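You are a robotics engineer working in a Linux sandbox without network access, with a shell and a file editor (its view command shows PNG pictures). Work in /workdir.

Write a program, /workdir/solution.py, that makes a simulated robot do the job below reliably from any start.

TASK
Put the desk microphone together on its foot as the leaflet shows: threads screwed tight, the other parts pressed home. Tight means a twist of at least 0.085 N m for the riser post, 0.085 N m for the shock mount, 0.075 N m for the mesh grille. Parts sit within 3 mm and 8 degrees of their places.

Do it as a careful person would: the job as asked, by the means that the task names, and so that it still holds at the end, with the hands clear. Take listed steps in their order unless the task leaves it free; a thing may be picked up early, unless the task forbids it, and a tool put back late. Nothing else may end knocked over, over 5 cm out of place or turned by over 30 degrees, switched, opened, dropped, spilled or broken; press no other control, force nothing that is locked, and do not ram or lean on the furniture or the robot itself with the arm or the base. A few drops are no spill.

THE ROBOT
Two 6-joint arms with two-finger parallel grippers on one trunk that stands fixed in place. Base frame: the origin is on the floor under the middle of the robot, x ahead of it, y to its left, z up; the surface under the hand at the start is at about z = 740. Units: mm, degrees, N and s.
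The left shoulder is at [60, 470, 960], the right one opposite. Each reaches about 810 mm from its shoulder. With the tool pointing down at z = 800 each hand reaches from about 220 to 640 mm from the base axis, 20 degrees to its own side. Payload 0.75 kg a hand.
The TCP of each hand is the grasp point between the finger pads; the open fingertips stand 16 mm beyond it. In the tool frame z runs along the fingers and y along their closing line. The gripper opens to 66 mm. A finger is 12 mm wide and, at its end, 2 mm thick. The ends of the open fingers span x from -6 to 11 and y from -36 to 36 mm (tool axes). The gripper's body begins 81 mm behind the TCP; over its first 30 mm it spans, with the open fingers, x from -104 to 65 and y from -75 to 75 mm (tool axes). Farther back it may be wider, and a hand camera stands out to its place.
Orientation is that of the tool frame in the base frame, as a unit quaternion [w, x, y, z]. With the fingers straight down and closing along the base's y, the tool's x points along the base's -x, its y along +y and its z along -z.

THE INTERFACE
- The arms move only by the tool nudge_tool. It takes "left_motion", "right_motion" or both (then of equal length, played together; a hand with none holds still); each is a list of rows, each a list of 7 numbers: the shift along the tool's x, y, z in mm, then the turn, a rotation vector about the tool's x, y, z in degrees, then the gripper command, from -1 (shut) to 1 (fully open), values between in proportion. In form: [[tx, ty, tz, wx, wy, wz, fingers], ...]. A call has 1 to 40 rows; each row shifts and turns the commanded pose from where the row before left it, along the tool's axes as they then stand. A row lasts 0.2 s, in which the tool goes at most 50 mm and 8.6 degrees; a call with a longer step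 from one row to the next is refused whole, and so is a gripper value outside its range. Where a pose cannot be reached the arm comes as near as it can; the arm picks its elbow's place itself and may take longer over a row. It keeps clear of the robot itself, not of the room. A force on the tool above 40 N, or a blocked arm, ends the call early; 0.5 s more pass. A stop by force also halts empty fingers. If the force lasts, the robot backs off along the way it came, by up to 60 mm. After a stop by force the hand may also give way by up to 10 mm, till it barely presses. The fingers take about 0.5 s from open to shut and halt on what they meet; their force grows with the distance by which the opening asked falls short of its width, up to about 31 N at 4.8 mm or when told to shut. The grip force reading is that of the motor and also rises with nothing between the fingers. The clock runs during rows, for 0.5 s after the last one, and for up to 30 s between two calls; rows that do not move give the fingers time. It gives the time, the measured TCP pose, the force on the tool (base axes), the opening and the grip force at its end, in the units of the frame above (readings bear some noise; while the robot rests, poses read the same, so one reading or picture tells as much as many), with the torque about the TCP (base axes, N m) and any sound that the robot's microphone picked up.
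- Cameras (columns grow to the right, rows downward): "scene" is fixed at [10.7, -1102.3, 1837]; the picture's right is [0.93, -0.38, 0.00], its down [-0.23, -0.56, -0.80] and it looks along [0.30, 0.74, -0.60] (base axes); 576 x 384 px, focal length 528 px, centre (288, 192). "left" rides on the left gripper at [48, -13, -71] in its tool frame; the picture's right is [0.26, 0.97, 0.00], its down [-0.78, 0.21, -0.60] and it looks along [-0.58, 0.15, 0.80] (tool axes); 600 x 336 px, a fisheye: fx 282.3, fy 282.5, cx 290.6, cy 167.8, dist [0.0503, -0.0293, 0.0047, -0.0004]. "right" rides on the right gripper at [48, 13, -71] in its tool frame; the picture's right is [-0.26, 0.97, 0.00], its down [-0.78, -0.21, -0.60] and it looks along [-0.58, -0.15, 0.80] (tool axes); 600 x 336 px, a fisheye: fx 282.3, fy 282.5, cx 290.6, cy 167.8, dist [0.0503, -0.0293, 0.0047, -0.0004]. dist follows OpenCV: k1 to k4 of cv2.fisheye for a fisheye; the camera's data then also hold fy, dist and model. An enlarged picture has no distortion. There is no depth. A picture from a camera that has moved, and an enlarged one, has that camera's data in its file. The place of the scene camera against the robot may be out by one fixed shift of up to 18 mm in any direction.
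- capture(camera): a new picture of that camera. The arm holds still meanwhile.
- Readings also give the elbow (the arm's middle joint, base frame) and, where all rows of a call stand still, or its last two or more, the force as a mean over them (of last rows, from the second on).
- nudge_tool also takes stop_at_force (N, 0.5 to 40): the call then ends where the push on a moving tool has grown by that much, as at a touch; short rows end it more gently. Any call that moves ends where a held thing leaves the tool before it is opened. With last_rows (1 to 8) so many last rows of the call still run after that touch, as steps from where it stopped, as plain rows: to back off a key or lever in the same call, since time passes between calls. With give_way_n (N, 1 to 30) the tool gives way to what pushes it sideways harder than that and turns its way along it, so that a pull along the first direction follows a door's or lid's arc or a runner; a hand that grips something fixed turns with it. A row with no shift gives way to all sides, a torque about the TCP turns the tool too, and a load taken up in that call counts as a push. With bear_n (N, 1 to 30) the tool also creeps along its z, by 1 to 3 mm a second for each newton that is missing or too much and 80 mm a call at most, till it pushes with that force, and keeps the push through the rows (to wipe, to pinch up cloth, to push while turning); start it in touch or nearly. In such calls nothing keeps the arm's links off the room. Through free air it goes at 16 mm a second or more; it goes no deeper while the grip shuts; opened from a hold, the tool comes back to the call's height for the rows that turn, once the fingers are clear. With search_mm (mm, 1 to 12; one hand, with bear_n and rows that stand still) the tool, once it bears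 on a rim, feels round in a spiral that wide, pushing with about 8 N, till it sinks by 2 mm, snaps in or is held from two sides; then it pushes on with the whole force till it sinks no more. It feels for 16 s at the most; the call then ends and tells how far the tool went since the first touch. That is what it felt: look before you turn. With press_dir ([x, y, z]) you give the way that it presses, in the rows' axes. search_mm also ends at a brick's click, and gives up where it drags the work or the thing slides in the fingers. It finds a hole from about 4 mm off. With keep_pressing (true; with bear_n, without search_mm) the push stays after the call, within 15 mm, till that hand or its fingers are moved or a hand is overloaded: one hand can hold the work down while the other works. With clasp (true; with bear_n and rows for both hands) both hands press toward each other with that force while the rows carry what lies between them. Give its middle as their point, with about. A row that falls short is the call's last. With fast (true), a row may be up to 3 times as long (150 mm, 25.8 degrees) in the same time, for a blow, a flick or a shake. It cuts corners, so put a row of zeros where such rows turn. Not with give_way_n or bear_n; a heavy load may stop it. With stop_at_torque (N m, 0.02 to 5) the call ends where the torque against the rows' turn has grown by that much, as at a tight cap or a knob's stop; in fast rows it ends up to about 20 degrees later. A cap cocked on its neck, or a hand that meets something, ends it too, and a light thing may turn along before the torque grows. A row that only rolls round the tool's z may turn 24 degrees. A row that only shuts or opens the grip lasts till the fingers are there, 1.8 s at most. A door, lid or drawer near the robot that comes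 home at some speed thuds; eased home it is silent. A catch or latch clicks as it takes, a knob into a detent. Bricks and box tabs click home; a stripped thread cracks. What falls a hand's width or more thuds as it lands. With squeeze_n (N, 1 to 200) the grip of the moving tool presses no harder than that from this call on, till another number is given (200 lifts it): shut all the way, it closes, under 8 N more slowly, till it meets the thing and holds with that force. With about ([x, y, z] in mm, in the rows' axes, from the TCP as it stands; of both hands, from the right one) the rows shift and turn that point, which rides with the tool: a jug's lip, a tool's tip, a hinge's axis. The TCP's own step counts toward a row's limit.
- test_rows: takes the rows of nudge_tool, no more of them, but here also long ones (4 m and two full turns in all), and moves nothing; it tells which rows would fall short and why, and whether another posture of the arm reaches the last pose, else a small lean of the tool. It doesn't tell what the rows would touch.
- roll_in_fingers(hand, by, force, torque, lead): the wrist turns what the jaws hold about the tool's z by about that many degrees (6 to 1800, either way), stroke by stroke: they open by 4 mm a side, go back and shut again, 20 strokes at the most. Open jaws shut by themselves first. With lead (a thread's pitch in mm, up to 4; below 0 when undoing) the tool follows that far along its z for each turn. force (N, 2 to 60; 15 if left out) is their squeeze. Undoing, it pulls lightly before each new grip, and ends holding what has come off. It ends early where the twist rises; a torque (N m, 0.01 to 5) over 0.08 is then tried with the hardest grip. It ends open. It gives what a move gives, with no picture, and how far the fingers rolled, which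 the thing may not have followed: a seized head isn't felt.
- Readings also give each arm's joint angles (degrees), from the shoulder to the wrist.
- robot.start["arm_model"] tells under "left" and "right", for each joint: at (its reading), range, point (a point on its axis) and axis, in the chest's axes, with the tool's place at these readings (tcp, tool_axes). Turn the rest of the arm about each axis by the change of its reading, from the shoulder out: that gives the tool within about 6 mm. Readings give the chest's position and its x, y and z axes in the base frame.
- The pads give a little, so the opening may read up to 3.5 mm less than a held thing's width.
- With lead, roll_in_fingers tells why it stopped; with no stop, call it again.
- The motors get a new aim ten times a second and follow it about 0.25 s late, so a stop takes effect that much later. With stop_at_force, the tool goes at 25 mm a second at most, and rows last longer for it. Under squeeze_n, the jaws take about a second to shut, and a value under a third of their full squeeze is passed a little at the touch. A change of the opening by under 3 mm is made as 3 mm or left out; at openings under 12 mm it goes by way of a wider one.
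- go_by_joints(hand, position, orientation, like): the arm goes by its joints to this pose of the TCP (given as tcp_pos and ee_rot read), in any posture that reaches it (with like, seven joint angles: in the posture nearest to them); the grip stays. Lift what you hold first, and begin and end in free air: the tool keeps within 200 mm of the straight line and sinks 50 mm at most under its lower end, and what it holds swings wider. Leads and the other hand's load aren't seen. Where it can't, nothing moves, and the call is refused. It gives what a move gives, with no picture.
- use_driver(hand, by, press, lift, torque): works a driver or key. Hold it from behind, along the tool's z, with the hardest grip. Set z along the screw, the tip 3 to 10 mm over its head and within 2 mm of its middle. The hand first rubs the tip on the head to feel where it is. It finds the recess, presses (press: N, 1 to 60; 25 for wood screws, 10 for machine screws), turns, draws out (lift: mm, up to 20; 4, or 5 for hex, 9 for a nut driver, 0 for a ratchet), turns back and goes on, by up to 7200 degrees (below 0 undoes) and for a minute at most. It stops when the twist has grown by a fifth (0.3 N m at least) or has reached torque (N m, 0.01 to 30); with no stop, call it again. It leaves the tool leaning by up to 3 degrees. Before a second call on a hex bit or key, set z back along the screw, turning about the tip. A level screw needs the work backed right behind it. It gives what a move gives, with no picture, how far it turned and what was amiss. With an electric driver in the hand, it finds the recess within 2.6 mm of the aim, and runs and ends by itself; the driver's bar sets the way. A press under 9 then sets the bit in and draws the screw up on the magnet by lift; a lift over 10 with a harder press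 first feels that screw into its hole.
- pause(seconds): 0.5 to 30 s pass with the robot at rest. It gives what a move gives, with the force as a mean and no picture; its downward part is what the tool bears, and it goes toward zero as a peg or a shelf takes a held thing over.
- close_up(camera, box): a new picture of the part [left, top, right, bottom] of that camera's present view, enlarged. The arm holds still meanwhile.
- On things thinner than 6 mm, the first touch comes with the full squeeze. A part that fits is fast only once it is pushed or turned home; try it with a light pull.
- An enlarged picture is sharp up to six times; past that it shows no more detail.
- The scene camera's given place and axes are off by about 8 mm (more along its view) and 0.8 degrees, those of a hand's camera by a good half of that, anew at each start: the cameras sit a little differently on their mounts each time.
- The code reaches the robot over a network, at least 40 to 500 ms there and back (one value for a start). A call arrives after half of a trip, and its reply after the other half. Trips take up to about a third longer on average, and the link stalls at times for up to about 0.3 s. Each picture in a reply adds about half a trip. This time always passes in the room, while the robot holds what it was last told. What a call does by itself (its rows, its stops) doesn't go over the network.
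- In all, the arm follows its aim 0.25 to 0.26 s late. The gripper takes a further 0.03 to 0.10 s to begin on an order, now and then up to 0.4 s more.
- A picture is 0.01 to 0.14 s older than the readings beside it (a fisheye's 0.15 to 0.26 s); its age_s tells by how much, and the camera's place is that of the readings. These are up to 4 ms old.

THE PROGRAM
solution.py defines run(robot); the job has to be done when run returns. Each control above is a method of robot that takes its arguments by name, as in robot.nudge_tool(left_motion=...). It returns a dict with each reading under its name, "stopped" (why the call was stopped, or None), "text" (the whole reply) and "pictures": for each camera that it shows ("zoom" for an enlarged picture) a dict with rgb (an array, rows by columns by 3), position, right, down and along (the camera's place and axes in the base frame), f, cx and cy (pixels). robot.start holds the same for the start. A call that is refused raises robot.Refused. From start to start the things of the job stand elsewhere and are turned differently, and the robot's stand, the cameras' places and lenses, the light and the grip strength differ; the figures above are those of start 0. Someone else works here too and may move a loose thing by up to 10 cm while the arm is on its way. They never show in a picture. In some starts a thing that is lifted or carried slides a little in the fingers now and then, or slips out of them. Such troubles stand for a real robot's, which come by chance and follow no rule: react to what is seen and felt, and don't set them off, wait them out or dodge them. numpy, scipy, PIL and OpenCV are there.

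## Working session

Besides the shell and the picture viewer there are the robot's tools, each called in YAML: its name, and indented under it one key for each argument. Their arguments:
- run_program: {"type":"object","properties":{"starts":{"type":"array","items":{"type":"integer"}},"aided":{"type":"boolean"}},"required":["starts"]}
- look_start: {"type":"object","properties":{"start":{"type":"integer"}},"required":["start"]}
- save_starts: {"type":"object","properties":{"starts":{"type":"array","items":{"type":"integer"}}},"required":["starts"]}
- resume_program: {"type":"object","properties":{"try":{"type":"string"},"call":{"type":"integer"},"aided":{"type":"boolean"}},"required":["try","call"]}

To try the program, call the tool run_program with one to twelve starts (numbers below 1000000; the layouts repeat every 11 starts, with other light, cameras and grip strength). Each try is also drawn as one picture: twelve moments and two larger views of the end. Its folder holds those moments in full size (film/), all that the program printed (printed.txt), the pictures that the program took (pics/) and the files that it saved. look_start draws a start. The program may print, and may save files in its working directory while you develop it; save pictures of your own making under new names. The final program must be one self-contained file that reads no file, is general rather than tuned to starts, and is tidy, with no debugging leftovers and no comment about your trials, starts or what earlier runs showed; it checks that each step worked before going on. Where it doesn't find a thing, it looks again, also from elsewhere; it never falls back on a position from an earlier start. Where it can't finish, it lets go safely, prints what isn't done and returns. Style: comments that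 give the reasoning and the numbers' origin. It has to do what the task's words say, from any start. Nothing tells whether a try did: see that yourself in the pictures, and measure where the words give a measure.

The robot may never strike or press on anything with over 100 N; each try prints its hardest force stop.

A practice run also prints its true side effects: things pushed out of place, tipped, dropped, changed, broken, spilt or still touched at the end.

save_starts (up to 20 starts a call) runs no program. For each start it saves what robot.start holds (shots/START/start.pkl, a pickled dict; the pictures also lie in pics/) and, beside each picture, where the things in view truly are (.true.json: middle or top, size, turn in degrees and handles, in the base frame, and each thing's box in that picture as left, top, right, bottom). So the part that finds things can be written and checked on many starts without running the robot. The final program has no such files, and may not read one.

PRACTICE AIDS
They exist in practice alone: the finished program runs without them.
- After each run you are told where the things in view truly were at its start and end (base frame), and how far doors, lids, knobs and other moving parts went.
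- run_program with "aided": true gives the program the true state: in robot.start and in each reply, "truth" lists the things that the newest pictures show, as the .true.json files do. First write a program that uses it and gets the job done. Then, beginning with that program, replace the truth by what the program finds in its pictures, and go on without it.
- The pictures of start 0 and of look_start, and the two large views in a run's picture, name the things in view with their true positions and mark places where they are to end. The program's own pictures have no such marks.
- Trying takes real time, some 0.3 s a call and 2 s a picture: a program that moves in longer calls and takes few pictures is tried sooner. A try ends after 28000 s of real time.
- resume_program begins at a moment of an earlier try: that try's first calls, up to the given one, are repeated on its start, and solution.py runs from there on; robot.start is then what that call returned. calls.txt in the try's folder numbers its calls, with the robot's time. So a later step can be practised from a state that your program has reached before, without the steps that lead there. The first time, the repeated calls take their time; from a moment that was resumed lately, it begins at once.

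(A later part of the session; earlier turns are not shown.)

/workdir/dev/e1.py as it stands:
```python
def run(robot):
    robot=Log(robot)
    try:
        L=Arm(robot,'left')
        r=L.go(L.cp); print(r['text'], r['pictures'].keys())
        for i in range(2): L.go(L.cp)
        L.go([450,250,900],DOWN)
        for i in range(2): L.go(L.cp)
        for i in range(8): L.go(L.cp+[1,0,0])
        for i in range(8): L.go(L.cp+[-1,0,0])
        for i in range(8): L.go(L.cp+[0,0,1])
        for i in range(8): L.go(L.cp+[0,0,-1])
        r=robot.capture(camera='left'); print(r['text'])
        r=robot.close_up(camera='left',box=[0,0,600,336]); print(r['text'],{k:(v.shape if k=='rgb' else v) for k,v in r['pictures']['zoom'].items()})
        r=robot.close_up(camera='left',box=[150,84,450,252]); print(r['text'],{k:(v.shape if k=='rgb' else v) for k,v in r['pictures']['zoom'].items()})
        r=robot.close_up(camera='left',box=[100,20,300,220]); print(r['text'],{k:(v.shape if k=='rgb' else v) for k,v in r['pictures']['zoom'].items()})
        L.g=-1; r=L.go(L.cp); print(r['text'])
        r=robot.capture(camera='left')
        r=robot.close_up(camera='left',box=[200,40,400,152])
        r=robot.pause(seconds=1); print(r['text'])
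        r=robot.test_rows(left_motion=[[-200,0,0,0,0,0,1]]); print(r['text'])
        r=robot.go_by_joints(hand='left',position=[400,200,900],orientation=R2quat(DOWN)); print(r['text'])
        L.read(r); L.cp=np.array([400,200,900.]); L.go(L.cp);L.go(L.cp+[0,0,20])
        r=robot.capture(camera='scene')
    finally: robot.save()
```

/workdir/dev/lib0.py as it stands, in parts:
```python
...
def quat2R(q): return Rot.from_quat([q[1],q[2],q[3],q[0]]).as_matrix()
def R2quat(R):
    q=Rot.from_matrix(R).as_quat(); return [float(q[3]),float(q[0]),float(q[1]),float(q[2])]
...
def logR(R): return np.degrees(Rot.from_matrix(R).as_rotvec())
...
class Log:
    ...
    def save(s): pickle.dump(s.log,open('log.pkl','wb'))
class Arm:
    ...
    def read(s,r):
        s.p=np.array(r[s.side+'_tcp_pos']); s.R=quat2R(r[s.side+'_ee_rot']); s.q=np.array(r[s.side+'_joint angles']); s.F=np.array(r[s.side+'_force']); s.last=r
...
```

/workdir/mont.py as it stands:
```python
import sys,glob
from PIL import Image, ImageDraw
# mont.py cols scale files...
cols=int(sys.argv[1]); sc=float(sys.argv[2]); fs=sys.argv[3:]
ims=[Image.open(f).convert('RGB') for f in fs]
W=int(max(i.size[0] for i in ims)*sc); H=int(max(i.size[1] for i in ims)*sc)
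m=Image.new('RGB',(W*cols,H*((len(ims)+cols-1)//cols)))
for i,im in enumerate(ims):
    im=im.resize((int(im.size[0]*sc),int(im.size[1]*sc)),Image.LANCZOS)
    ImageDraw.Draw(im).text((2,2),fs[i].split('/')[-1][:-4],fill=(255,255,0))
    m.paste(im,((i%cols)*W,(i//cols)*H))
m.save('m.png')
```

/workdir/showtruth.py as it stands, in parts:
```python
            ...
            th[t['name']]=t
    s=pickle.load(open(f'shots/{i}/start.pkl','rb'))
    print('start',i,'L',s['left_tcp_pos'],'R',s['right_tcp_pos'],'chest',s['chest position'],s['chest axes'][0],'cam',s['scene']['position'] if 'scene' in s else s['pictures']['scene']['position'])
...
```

View /workdir/m.png

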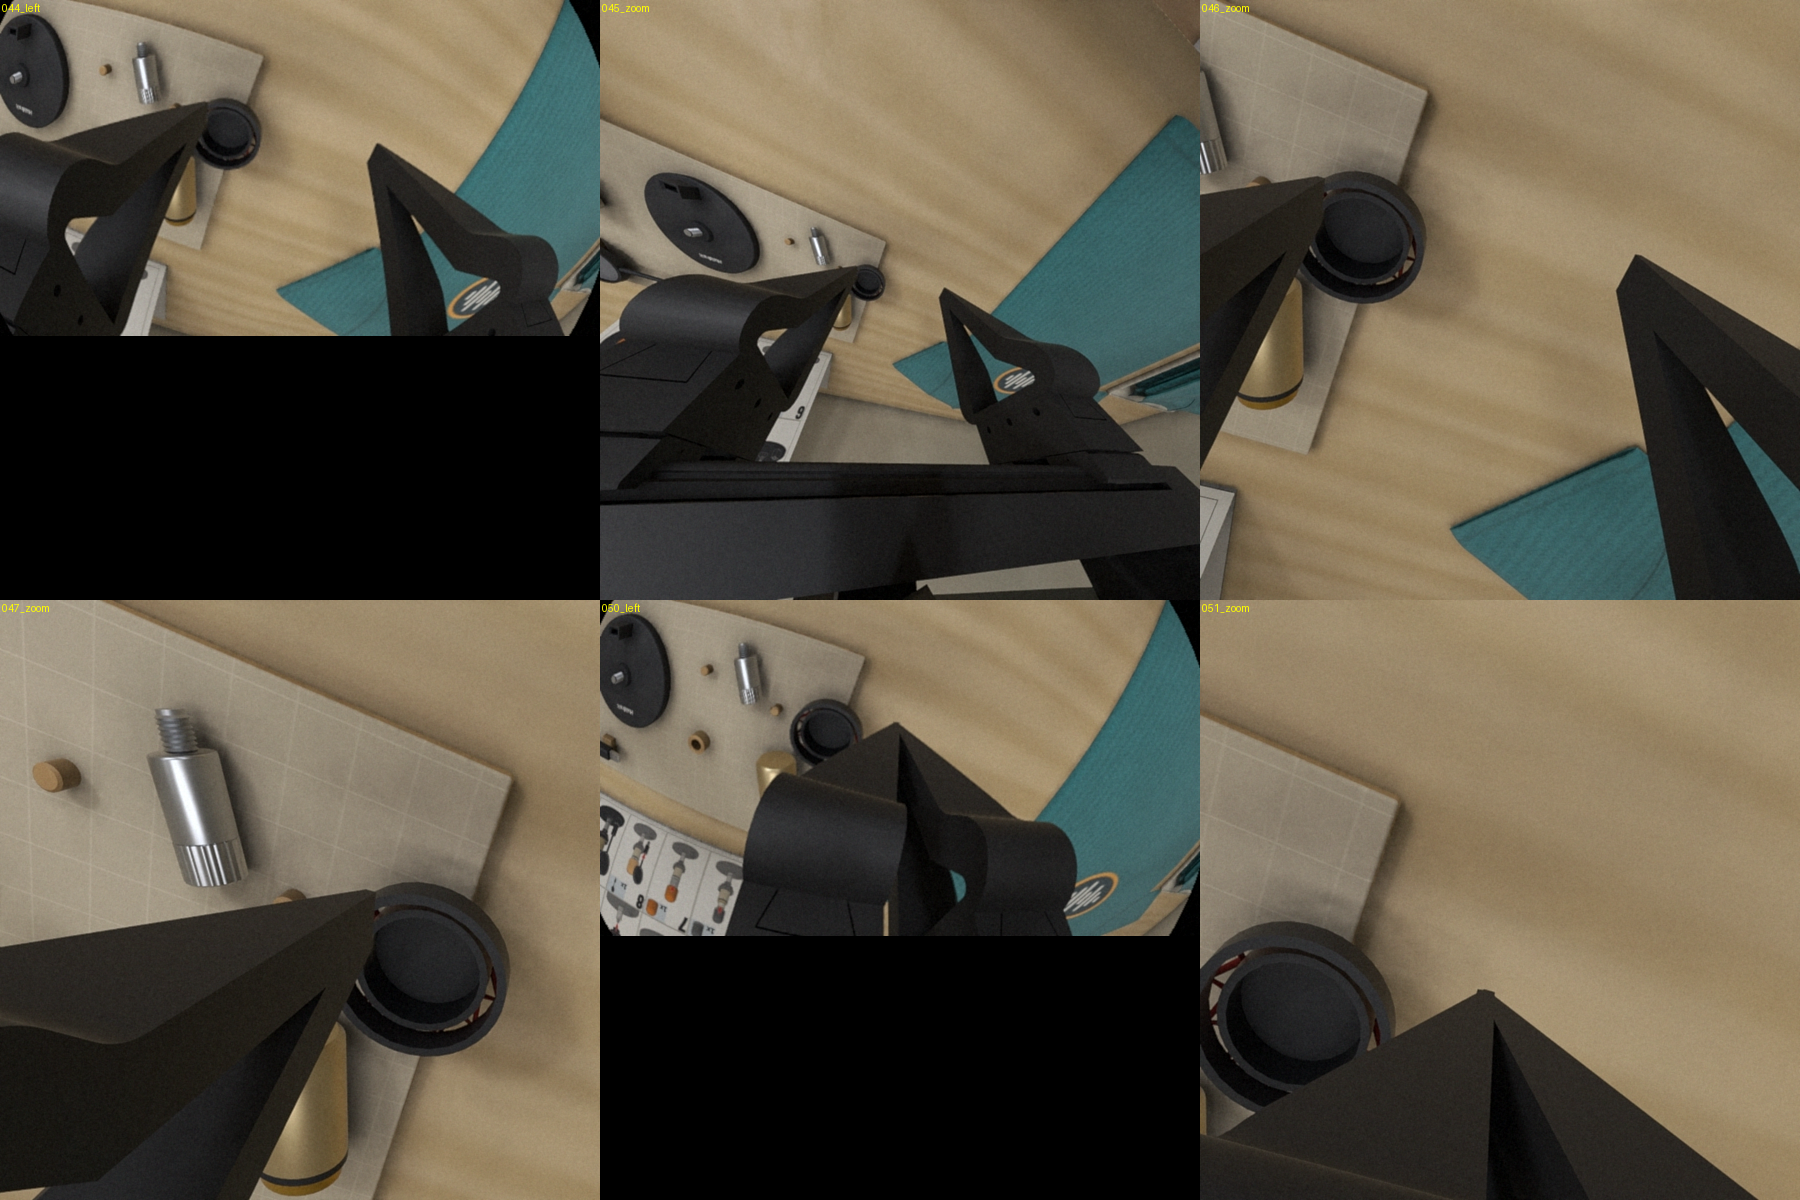

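View /workdir/runs/004_start10/film.png

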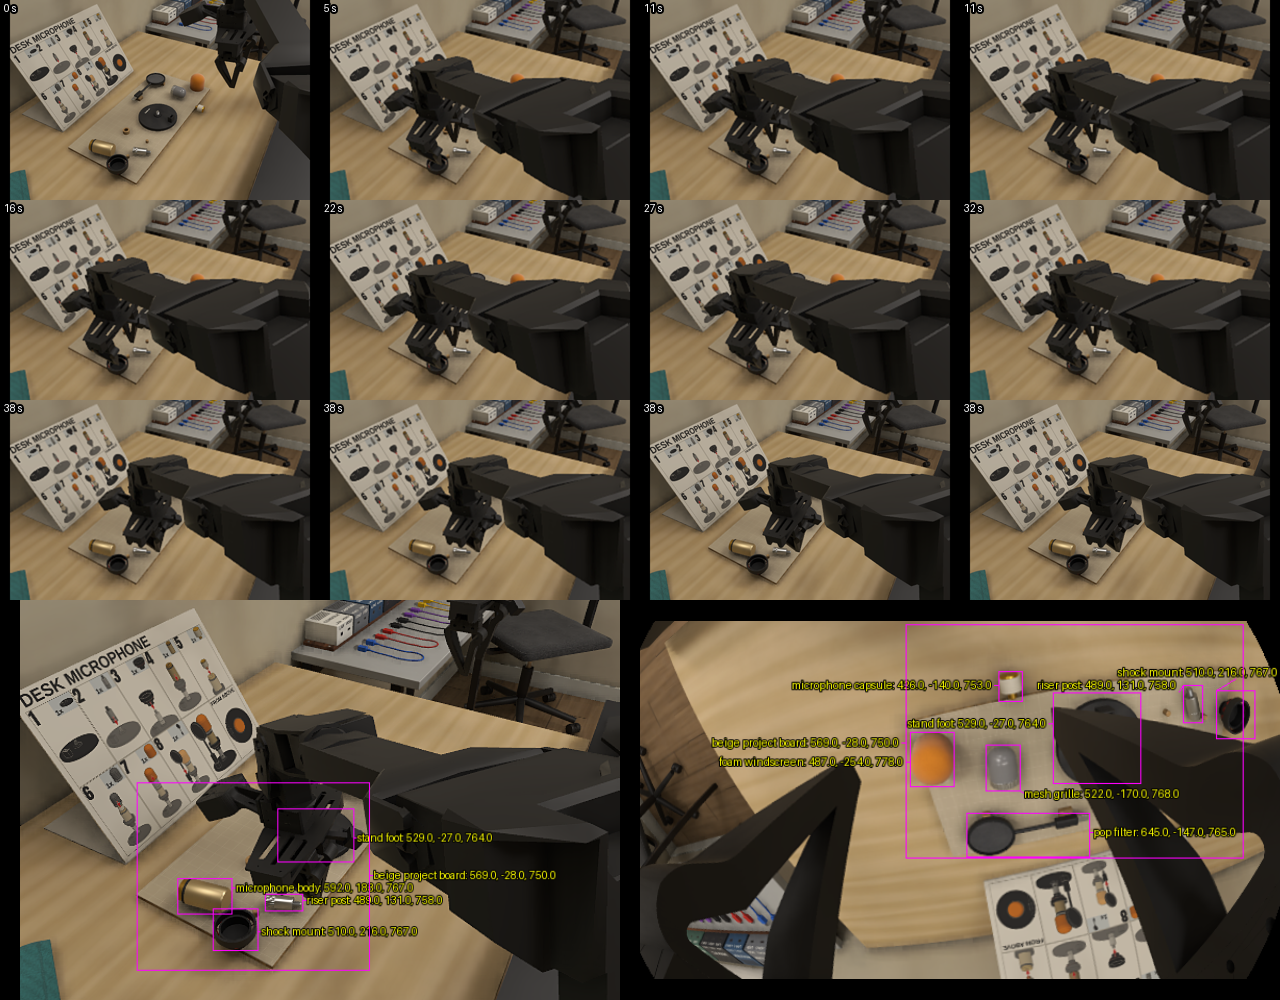

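```bash
cd /workdir; cat > dev/util.py <<'E'
import numpy as np, json, glob, pickle, cv2
from PIL import Image
def loadpic(f):
    j=json.load(open(f[:-4]+'.json')); p={k:(np.array(v,float) if isinstance(v,list) else v) for k,v in j.items()}
    p['rgb']=np.array(Image.open(f).convert('RGB')); return p
def run(n): return glob.glob('/workdir/runs/%03d_*'%n)[0]
def log(n): return pickle.load(open(run(n)+'/log.pkl','rb'))
E
cat > /tmp/a.py <<'E'
import sys; sys.path.insert(0,'/workdir/dev')
from util import *
s=1.0
X,Y=np.meshgrid(np.arange(150,900,1/s),np.arange(450,-500,-1/s))
outs=[]
for f in ['shots/10/pics/000_scene.png','shots/7/pics/000_scene.png']:
    p=loadpic(f)
    P=np.stack([X,Y,0*X+740],-1)-p['position']
    z=P@p['along']; u=p['cx']+p['f']*(P@p['right'])/z; v=p['cy']+p['f']*(P@p['down'])/z
    o=cv2.remap(p['rgb'],u.astype('f4'),v.astype('f4'),cv2.INTER_CUBIC)
    for x in range(200,900,100): cv2.putText(o,str(x),(int((x-150)*s),15),0,.4,(255,0,0)); o[:25,int((x-150)*s)]=255
    for y in range(-400,450,100): cv2.putText(o,str(y),(0,int((450-y)*s)),0,.4,(255,0,0)); o[int((450-y)*s),:25]=255
    outs.append(o)
Image.fromarray(np.hstack(outs)).save('m.png')
for i in range(11):
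    m=pickle.load(open(f'shots/{i}/start.pkl','rb'))['arm_model']['left']
    P=np.array(m['point']); A=np.array(m['axis'])
    print(np.linalg.norm(P[3]-P[1]).round(1),np.linalg.norm(P[5]-P[3]).round(1),np.linalg.norm(m['tcp']-P[5]).round(1),P[1],m['at'],np.degrees(np.arctan2(np.hypot(*(P[3]-P[1])[:2]),P[3][2])).round(2)-m['at'][1], np.degrees(np.arctan2(np.hypot(*(P[5]-P[3])[:2]),(P[5]-P[3])[2])).round(2)-m['at'][1]-m['at'][3])
E
python3 /tmp/a.py
```

```text
305.9 300.0 199.7 [ 60. 470.   0.] [33.9, 2.68, 0.0, 101.59, 0.02, 76.26, 33.82] 11.22 0.009999999999990905
305.9 300.0 199.7 [ 60. 470.   0.] [40.79, 8.79, 0.0, 89.28, 0.06, 82.51, 40.78] 11.23 0.020000000000010232
305.8 300.1 199.7 [ 60. 470.   0.] [33.62, 6.52, 0.0, 83.04, 0.09, 91.23, 33.5] 11.219999999999999 0.0
305.9 300.0 199.7 [ 60. 470.   0.] [11.02, -5.01, 0.0, 92.08, 0.06, 93.51, 10.87] 11.219999999999999 0.010000000000005116
305.9 299.9 199.7 [ 60. 470.   0.] [51.72, 15.99, 0.0, 76.68, 0.04, 88.08, 51.64] 11.229999999999999 0.010000000000005116
305.8 300.0 199.7 [ 60. 470.   0.] [33.51, 0.81, 0.0, 93.01, 0.03, 86.72, 33.4] 11.229999999999999 -1.4210854715202004e-14
305.8 300.0 199.7 [ 60. 470.   0.] [54.13, 27.44, 0.0, 65.96, 0.02, 87.43, 54.0] 11.219999999999995 1.4210854715202004e-14
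305.8 300.1 199.7 [ 60. 470.   0.] [37.47, -6.1, 0.0, 91.61, 0.0, 95.08, 37.35] 11.23 0.0
305.8 300.0 199.8 [ 60. 470.   0.] [36.4, 12.34, 0.0, 88.51, -0.07, 79.79, 36.27] 11.23 -0.010000000000005116
305.9 300.0 199.8 [ 60. 470.   0.] [42.22, 13.96, 0.0, 83.96, -0.04, 82.67, 42.12] 11.23 -0.010000000000005116
305.9 300.0 199.7 [ 60. 470.   0.] [61.0, 20.98, 0.0, 61.28, 0.15, 98.43, 60.81] 11.23 0.0
```

View /workdir/m.png

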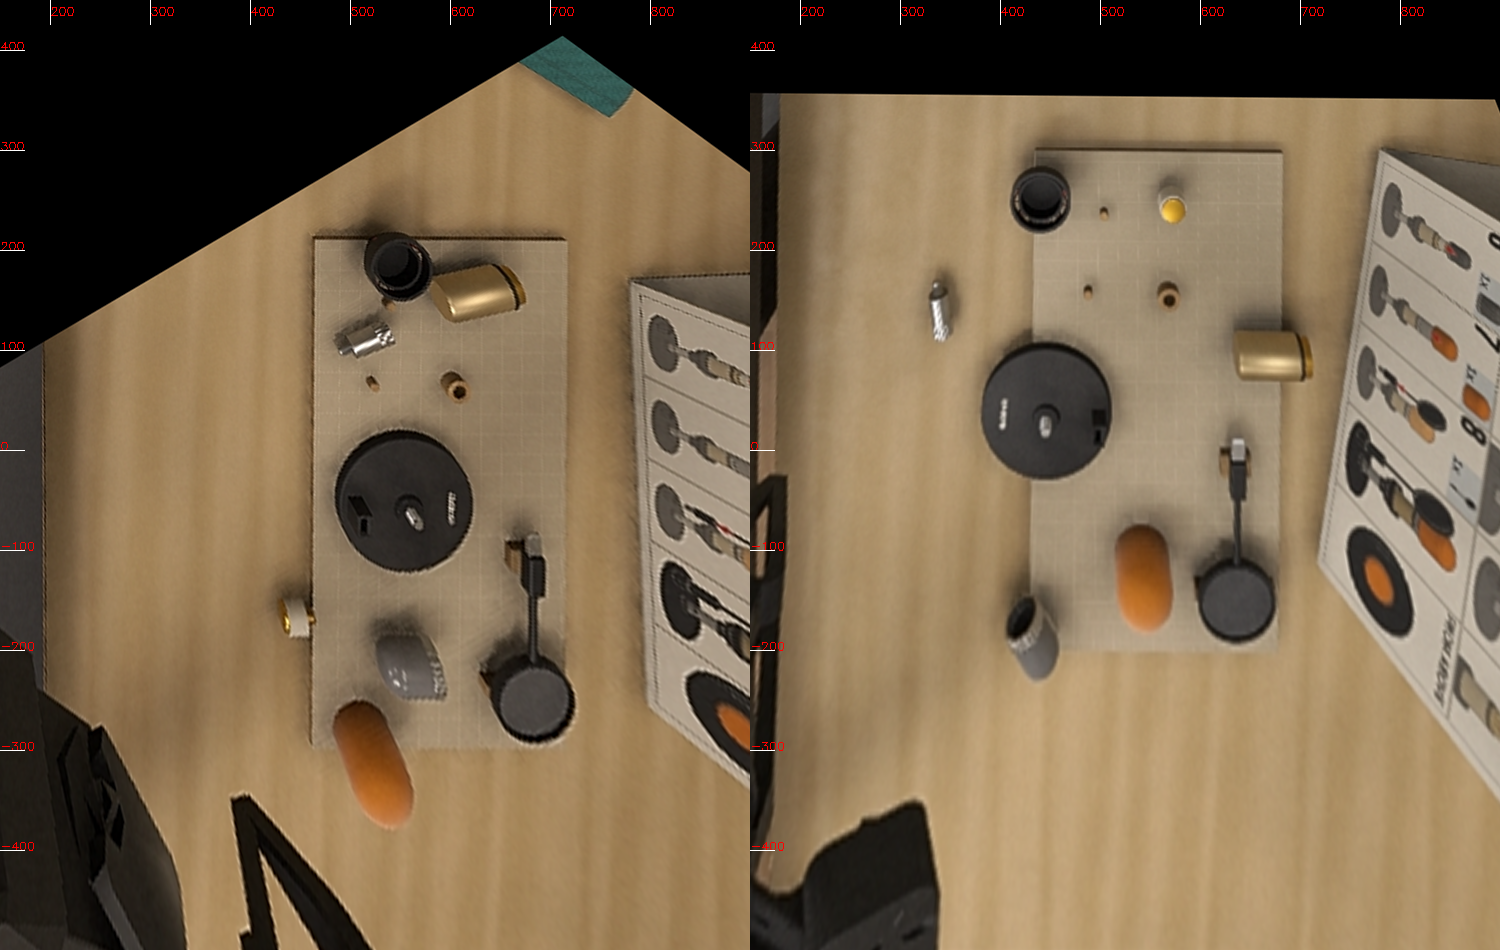

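```bash
cd /workdir; cat > dev/kin0.py <<'E'
def Rz(a):
    c,s=np.cos(np.radians(a)),np.sin(np.radians(a)); return np.array([[c,-s,0],[s,c,0],[0,0,1.]])
def Ry(a):
    c,s=np.cos(np.radians(a)),np.sin(np.radians(a)); return np.array([[c,0,s],[0,1.,0],[-s,0,c]])
def Rx(a):
    c,s=np.cos(np.radians(a)),np.sin(np.radians(a)); return np.array([[1.,0,0],[0,c,-s],[0,s,c]])
SG={'left':-1,'right':1}
LO=np.array([-175,-104,2,-175,-105,-175.]); HI=np.array([175,70,178,175,126,175.])
def chain(side,q):
    s=SG[side]; S=np.array([60,-470*s,960.])
    R1=Rz(s*q[0]); R2=R1@Ry(q[1]); E=S+R2@[59.55,0,300]; R3=R2@Ry(q[2]); W=E+300*R3[:,2]
    R4=R3@Rz(s*q[3]); R5=R4@Ry(q[4]); R6=R5@Rz(s*q[5]); T=W+199.7*R6[:,2]
    pts=np.array([S,S,E,W,W,W]); ax=np.array([[0,0,s],R1[:,1],R1[:,1],s*R3[:,2],R4[:,1],s*R6[:,2]])
    return T,R6,pts,ax
def fk(side,q): return chain(side,q)[:2]
def jac(side,q):
    T,R,pts,ax=chain(side,q); return np.vstack([np.cross(ax,T-pts).T,ax.T])
def wrap(a): return (np.asarray(a)+180)%360-180
def ik(side,p,R):
    s=SG[side]; W=p-199.7*R[:,2]-[60,-470*s,960.]; a=np.hypot(59.55,300); d=np.linalg.norm(W)
    if d>a+299.9 or d<100: return []
    az=np.degrees(np.arctan2(W[1],W[0])); el=np.degrees(np.arctan2(np.hypot(W[0],W[1]),W[2]))
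    up=el-np.degrees(np.arccos((a*a+d*d-9e4)/(2*a*d))); fo=el+np.degrees(np.arccos((9e4+d*d-a*a)/(600*d)))
    q2=up-np.degrees(np.arctan2(59.55,300)); M=(Rz(az)@Ry(fo)).T@R; out=[]
    for k in(1,-1):
        q5=k*np.degrees(np.arccos(np.clip(M[2,2],-1,1))); q4=np.degrees(np.arctan2(k*M[1,2],k*M[0,2])); q6=np.degrees(np.arctan2(k*M[2,1],-k*M[2,0]))
        q=np.array([s*az,q2,fo-q2,s*q4,q5,s*q6])
        if np.all(q>LO+3) and np.all(q<HI-3): out.append(q)
    return out
def q6of(r,side): return np.delete(np.array(r[side+'_joint angles']),2)
def q7(q): return [float(x) for x in np.insert(q,2,0)]
def unit(v): v=np.asarray(v,float); return v/np.linalg.norm(v)
E
cat > dev/e2.py <<'E'
def run(robot):
    robot=Log(robot)
    try:
        board=[t for t in robot.start['truth'] if 'board' in t['name']][0]; B=np.array(board['centre']); B[2]=748
        rng=np.random.default_rng(int(robot.start['left_tcp_pos'][0]*10))
        def goq(side,q):
            p,R=fk(side,q); return robot.go_by_joints(hand=side,position=[float(x) for x in p],orientation=R2quat(R),like=q7(q))
        park=np.array([-10,-20,110,0,85,0.])
        goq('right',park); goq('left',park)
        robot.capture(camera='scene')
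        for side in('left','right'):
            n=0; qs=[]
            while len(qs)<22:
                aim=B+[rng.uniform(-70,60),-SG[side]*rng.uniform(-50,170),0]
                z=Rz(rng.uniform(0,360))@Ry(180-rng.uniform(0,50))@Rz(rng.uniform(0,360))
                p=aim-z@unit([-.35,-.08*SG[side],1])*rng.uniform(120,220)
                if p[2]<870 or p[0]>600: continue
                s=[q for q in ik(side,p,z) if abs(q[3])<100 and abs(q[5])<160 and abs(q[4])>12 and q[2]>25]
                if s: qs.append(s[0])
            cur=park
            while qs:
                i=int(np.argmin([np.abs(q-cur).sum() for q in qs])); cur=qs.pop(i)
                try: r=goq(side,cur)
                except robot.Refused as e: print('refused',e); continue
                robot.pause(seconds=.5)
                robot.close_up(camera=side,box=[132,0,468,336])
            goq(side,park)
    finally: robot.save()
E
cat dev/lib0.py dev/kin0.py dev/e2.py > solution.py; cat > /tmp/a.py <<'E'
import sys; sys.path.insert(0,'/workdir/dev')
from util import *
exec(open('dev/lib0.py').read()+open('dev/kin0.py').read())
for n,kw,r in log(4)[::9]:
    for side in ('left','right'):
        if side+'_tcp_pos' in r:
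            q=q6of(r,side); p,R=fk(side,q); print(side,(p-r[side+'_tcp_pos']).round(2),logR(R.T@quat2R(r[side+'_ee_rot'])).round(2),(ik(side,p,R)[0]-q).round(3))
E
python3 /tmp/a.py
```

```text
left [ 0.22 -0.11 -0.26] [0.11 0.03 0.02] [ 0. -0. -0.  0.  0.  0.]
right [ 0.15 -0.07 -0.18] [-0.07 -0.14 -0.01] [ 0.  0. -0.  0.  0.  0.]
left [0.14 0.   0.1 ] [-0.08 -0.01 -0.05] [ 0.  0.  0. -0. -0. -0.]
right [ 0.23 -0.36 -0.05] [-0.09 -0.15 -0.01] [0. 0. 0. 0. 0. 0.]
left [ 0.11 -0.14  0.12] [-0.16 -0.05 -0.03] [ 0. -0. -0.  0.  0.  0.]
right [-0.14  0.08 -0.15] [ 0.02 -0.15  0.09] [ 0.  0.  0. -0.  0.  0.]
left [0.09 0.25 0.06] [-0.1   0.07 -0.01] [ 0. -0.  0.  0. -0.  0.]
right [-0.33  0.09  0.27] [ 0.02 -0.15  0.09] [ 0. -0.  0.  0.  0.  0.]
left [-0.02  0.31 -0.07] [-0.03 -0.07 -0.01] [-0.  0.  0. -0. -0. -0.]
right [-0.33  0.09  0.27] [ 0.02 -0.04  0.09] [ 0. -0.  0.  0.  0.  0.]
```

run_program:
  starts: [10,3,7]
  aided: true

```text
start 10: the program ran to its end; ended at 124 s after 137 calls; force stops 0; side effects: none; picture: runs/005_start10/film.png
truly, at the start (base frame, mm): stand foot middle [529.0, -27.0, 764.0], turned -91.0 degrees; riser post middle [489.0, 131.0, 758.0], turned 111.0 degrees; shock mount middle [510.0, 216.0, 767.0], turned -111.0 degrees; microphone body middle [592.0, 183.0, 767.0], turned -78.0 degrees; microphone capsule middle [426.0, -140.0, 753.0], turned 90.0 degrees; mesh grille middle [522.0, -170.0, 768.0], turned -92.0 degrees; foam windscreen middle [487.0, -254.0, 778.0], turned -111.0 degrees; pop filter middle [645.0, -147.0, 765.0], turned -1.0 degrees; beige project board middle [569.0, -28.0, 750.0], turned -91.0 degrees
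truly, at the end (base frame, mm): stand foot middle [529.0, -27.0, 764.0], turned -91.0 degrees; riser post middle [489.0, 131.0, 758.0], turned 111.0 degrees; shock mount middle [510.0, 216.0, 767.0], turned -111.0 degrees; microphone body middle [592.0, 183.0, 767.0], turned -78.0 degrees; microphone capsule middle [426.0, -140.0, 753.0], turned 90.0 degrees; mesh grille middle [522.0, -170.0, 768.0], turned -92.0 degrees; foam windscreen middle [529.0, -224.0, 778.0], turned -111.0 degrees; pop filter middle [645.0, -147.0, 765.0], turned -1.0 degrees; teal t-shirt middle [580.0, 720.0, 742.0], its own corners (two of the hem, then the upper outer ends) [[213.0, 969.0, 742.0], [213.0, 471.0, 742.0], [763.0, 358.0, 741.0], [762.0, 1082.0, 741.0]], the middle of its top edge [893.0, 720.0, 742.0], 100% lying open

start 3: the program ran to its end; ended at 128 s after 137 calls; force stops 0; side effects: none; picture: runs/005_start3/film.png
truly, at the start (base frame, mm): stand foot middle [426.0, 118.0, 764.0], turned -172.0 degrees; riser post middle [512.0, 345.0, 758.0], turned -1.0 degrees; shock mount middle [397.0, 320.0, 767.0], turned 151.0 degrees; microphone body middle [619.0, 302.0, 767.0], turned 151.0 degrees; microphone capsule middle [503.0, 244.0, 763.0], turned 85.0 degrees; mesh grille middle [334.0, 19.0, 760.0], turned -156.0 degrees; foam windscreen middle [505.0, -43.0, 778.0], turned 19.0 degrees; pop filter middle [591.0, 7.0, 765.0], turned -1.0 degrees; beige project board middle [515.0, 126.0, 750.0], turned -91.0 degrees
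truly, at the end (base frame, mm): stand foot middle [426.0, 118.0, 764.0], turned -172.0 degrees; riser post middle [512.0, 345.0, 758.0], turned -1.0 degrees; shock mount middle [397.0, 320.0, 767.0], turned 151.0 degrees; microphone body middle [619.0, 302.0, 767.0], turned 151.0 degrees; microphone capsule middle [503.0, 244.0, 763.0], turned 85.0 degrees; mesh grille middle [334.0, 19.0, 760.0], turned -156.0 degrees; foam windscreen middle [505.0, -43.0, 778.0], turned 19.0 degrees; pop filter middle [591.0, 7.0, 765.0], turned -1.0 degrees

start 7: the program ran to its end; ended at 160 s after 137 calls; force stops 0; side effects: none; picture: runs/005_start7/film.png
truly, at the start (base frame, mm): stand foot middle [455.0, 66.0, 764.0], turned 87.0 degrees; riser post middle [348.0, 164.0, 750.0], turned -24.0 degrees; shock mount middle [448.0, 290.0, 767.0], turned -63.0 degrees; microphone body middle [675.0, 132.0, 767.0], turned -91.0 degrees; microphone capsule middle [576.0, 279.0, 763.0], turned -39.0 degrees; mesh grille middle [446.0, -146.0, 768.0], turned 31.0 degrees; foam windscreen middle [551.0, -77.0, 778.0], turned -153.0 degrees; pop filter middle [643.0, -48.0, 765.0], turned 0.0 degrees; beige project board middle [565.0, 70.0, 750.0], turned -90.0 degrees
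truly, at the end (base frame, mm): stand foot middle [455.0, 66.0, 764.0], turned 87.0 degrees; riser post middle [348.0, 164.0, 750.0], turned -24.0 degrees; shock mount middle [448.0, 290.0, 767.0], turned -63.0 degrees; microphone body middle [675.0, 132.0, 767.0], turned -91.0 degrees; microphone capsule middle [576.0, 279.0, 763.0], turned -39.0 degrees; mesh grille middle [446.0, -146.0, 768.0], turned 31.0 degrees; foam windscreen middle [551.0, -77.0, 778.0], turned -153.0 degrees; pop filter middle [643.0, -48.0, 765.0], turned 0.0 degrees
```

```bash
cd /workdir; ls -la --time-style=full-iso runs/*/log.pkl; tail -2 runs/00[567]*/calls.txt; python3 mont.py 6 0.5 $(ls runs/005*/pics/*zoom.png | awk 'NR%2==0' | head -18)
```

```text
-rw-r--r-- 1 agent agent  92072 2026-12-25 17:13:23.836503662 +0000 runs/004_start10/log.pkl
-rw-r--r-- 1 agent agent 427593 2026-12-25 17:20:43.020483939 +0000 runs/005_start10/log.pkl
-rw-r--r-- 1 agent agent 399167 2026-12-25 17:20:41.352484014 +0000 runs/005_start3/log.pkl
-rw-r--r-- 1 agent agent 398227 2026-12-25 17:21:09.684482741 +0000 runs/005_start7/log.pkltail: option used in invalid context -- 2
```

View /workdir/m.png

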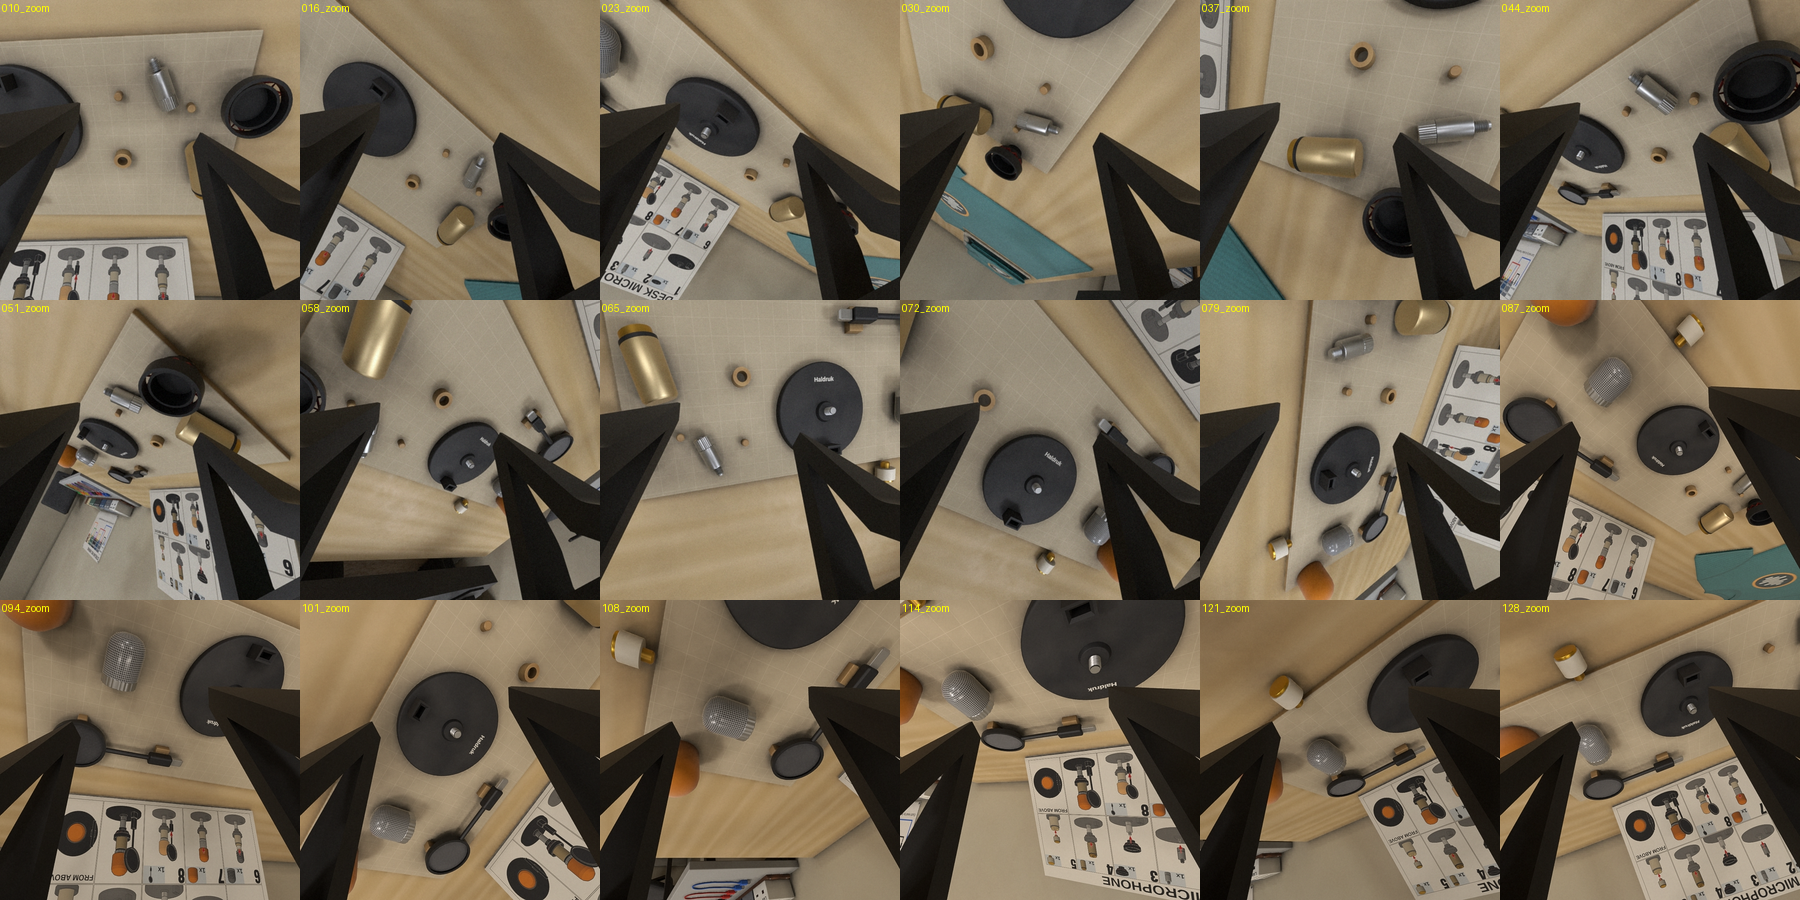

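```bash
cd /workdir; cat > /tmp/a.py <<'E'
import sys; sys.path.insert(0,'/workdir/dev')
from util import *
s=3.0
X,Y=np.meshgrid(np.arange(430,740,1/s),np.arange(240,-320,-1/s))
acc=np.zeros(X.shape+(3,),'u1')
for f in sorted(glob.glob(run(3)+'/pics/00[1-8]_zoom.png')):
    p=loadpic(f)
    P=np.stack([X,Y,0*X+748],-1)-p['position']
    z=P@p['along']; u=p['cx']+p['f']*(P@p['right'])/z; v=p['cy']+p['f']*(P@p['down'])/z
    o=cv2.remap(p['rgb'],u.astype('f4'),v.astype('f4'),cv2.INTER_CUBIC)
    m=(u>1)&(u<574)&(v>1)&(v<382); acc[m]=o[m]
g=cv2.cvtColor(acc,cv2.COLOR_RGB2GRAY).astype('f4')
r=cv2.GaussianBlur(g,(0,0),1)-cv2.GaussianBlur(g,(0,0),5)
Image.fromarray(np.rot90(np.clip(128+r*20,0,255).astype('u1'))).save('m.png')
E
python3 /tmp/a.py
```

```text
(no output)
```

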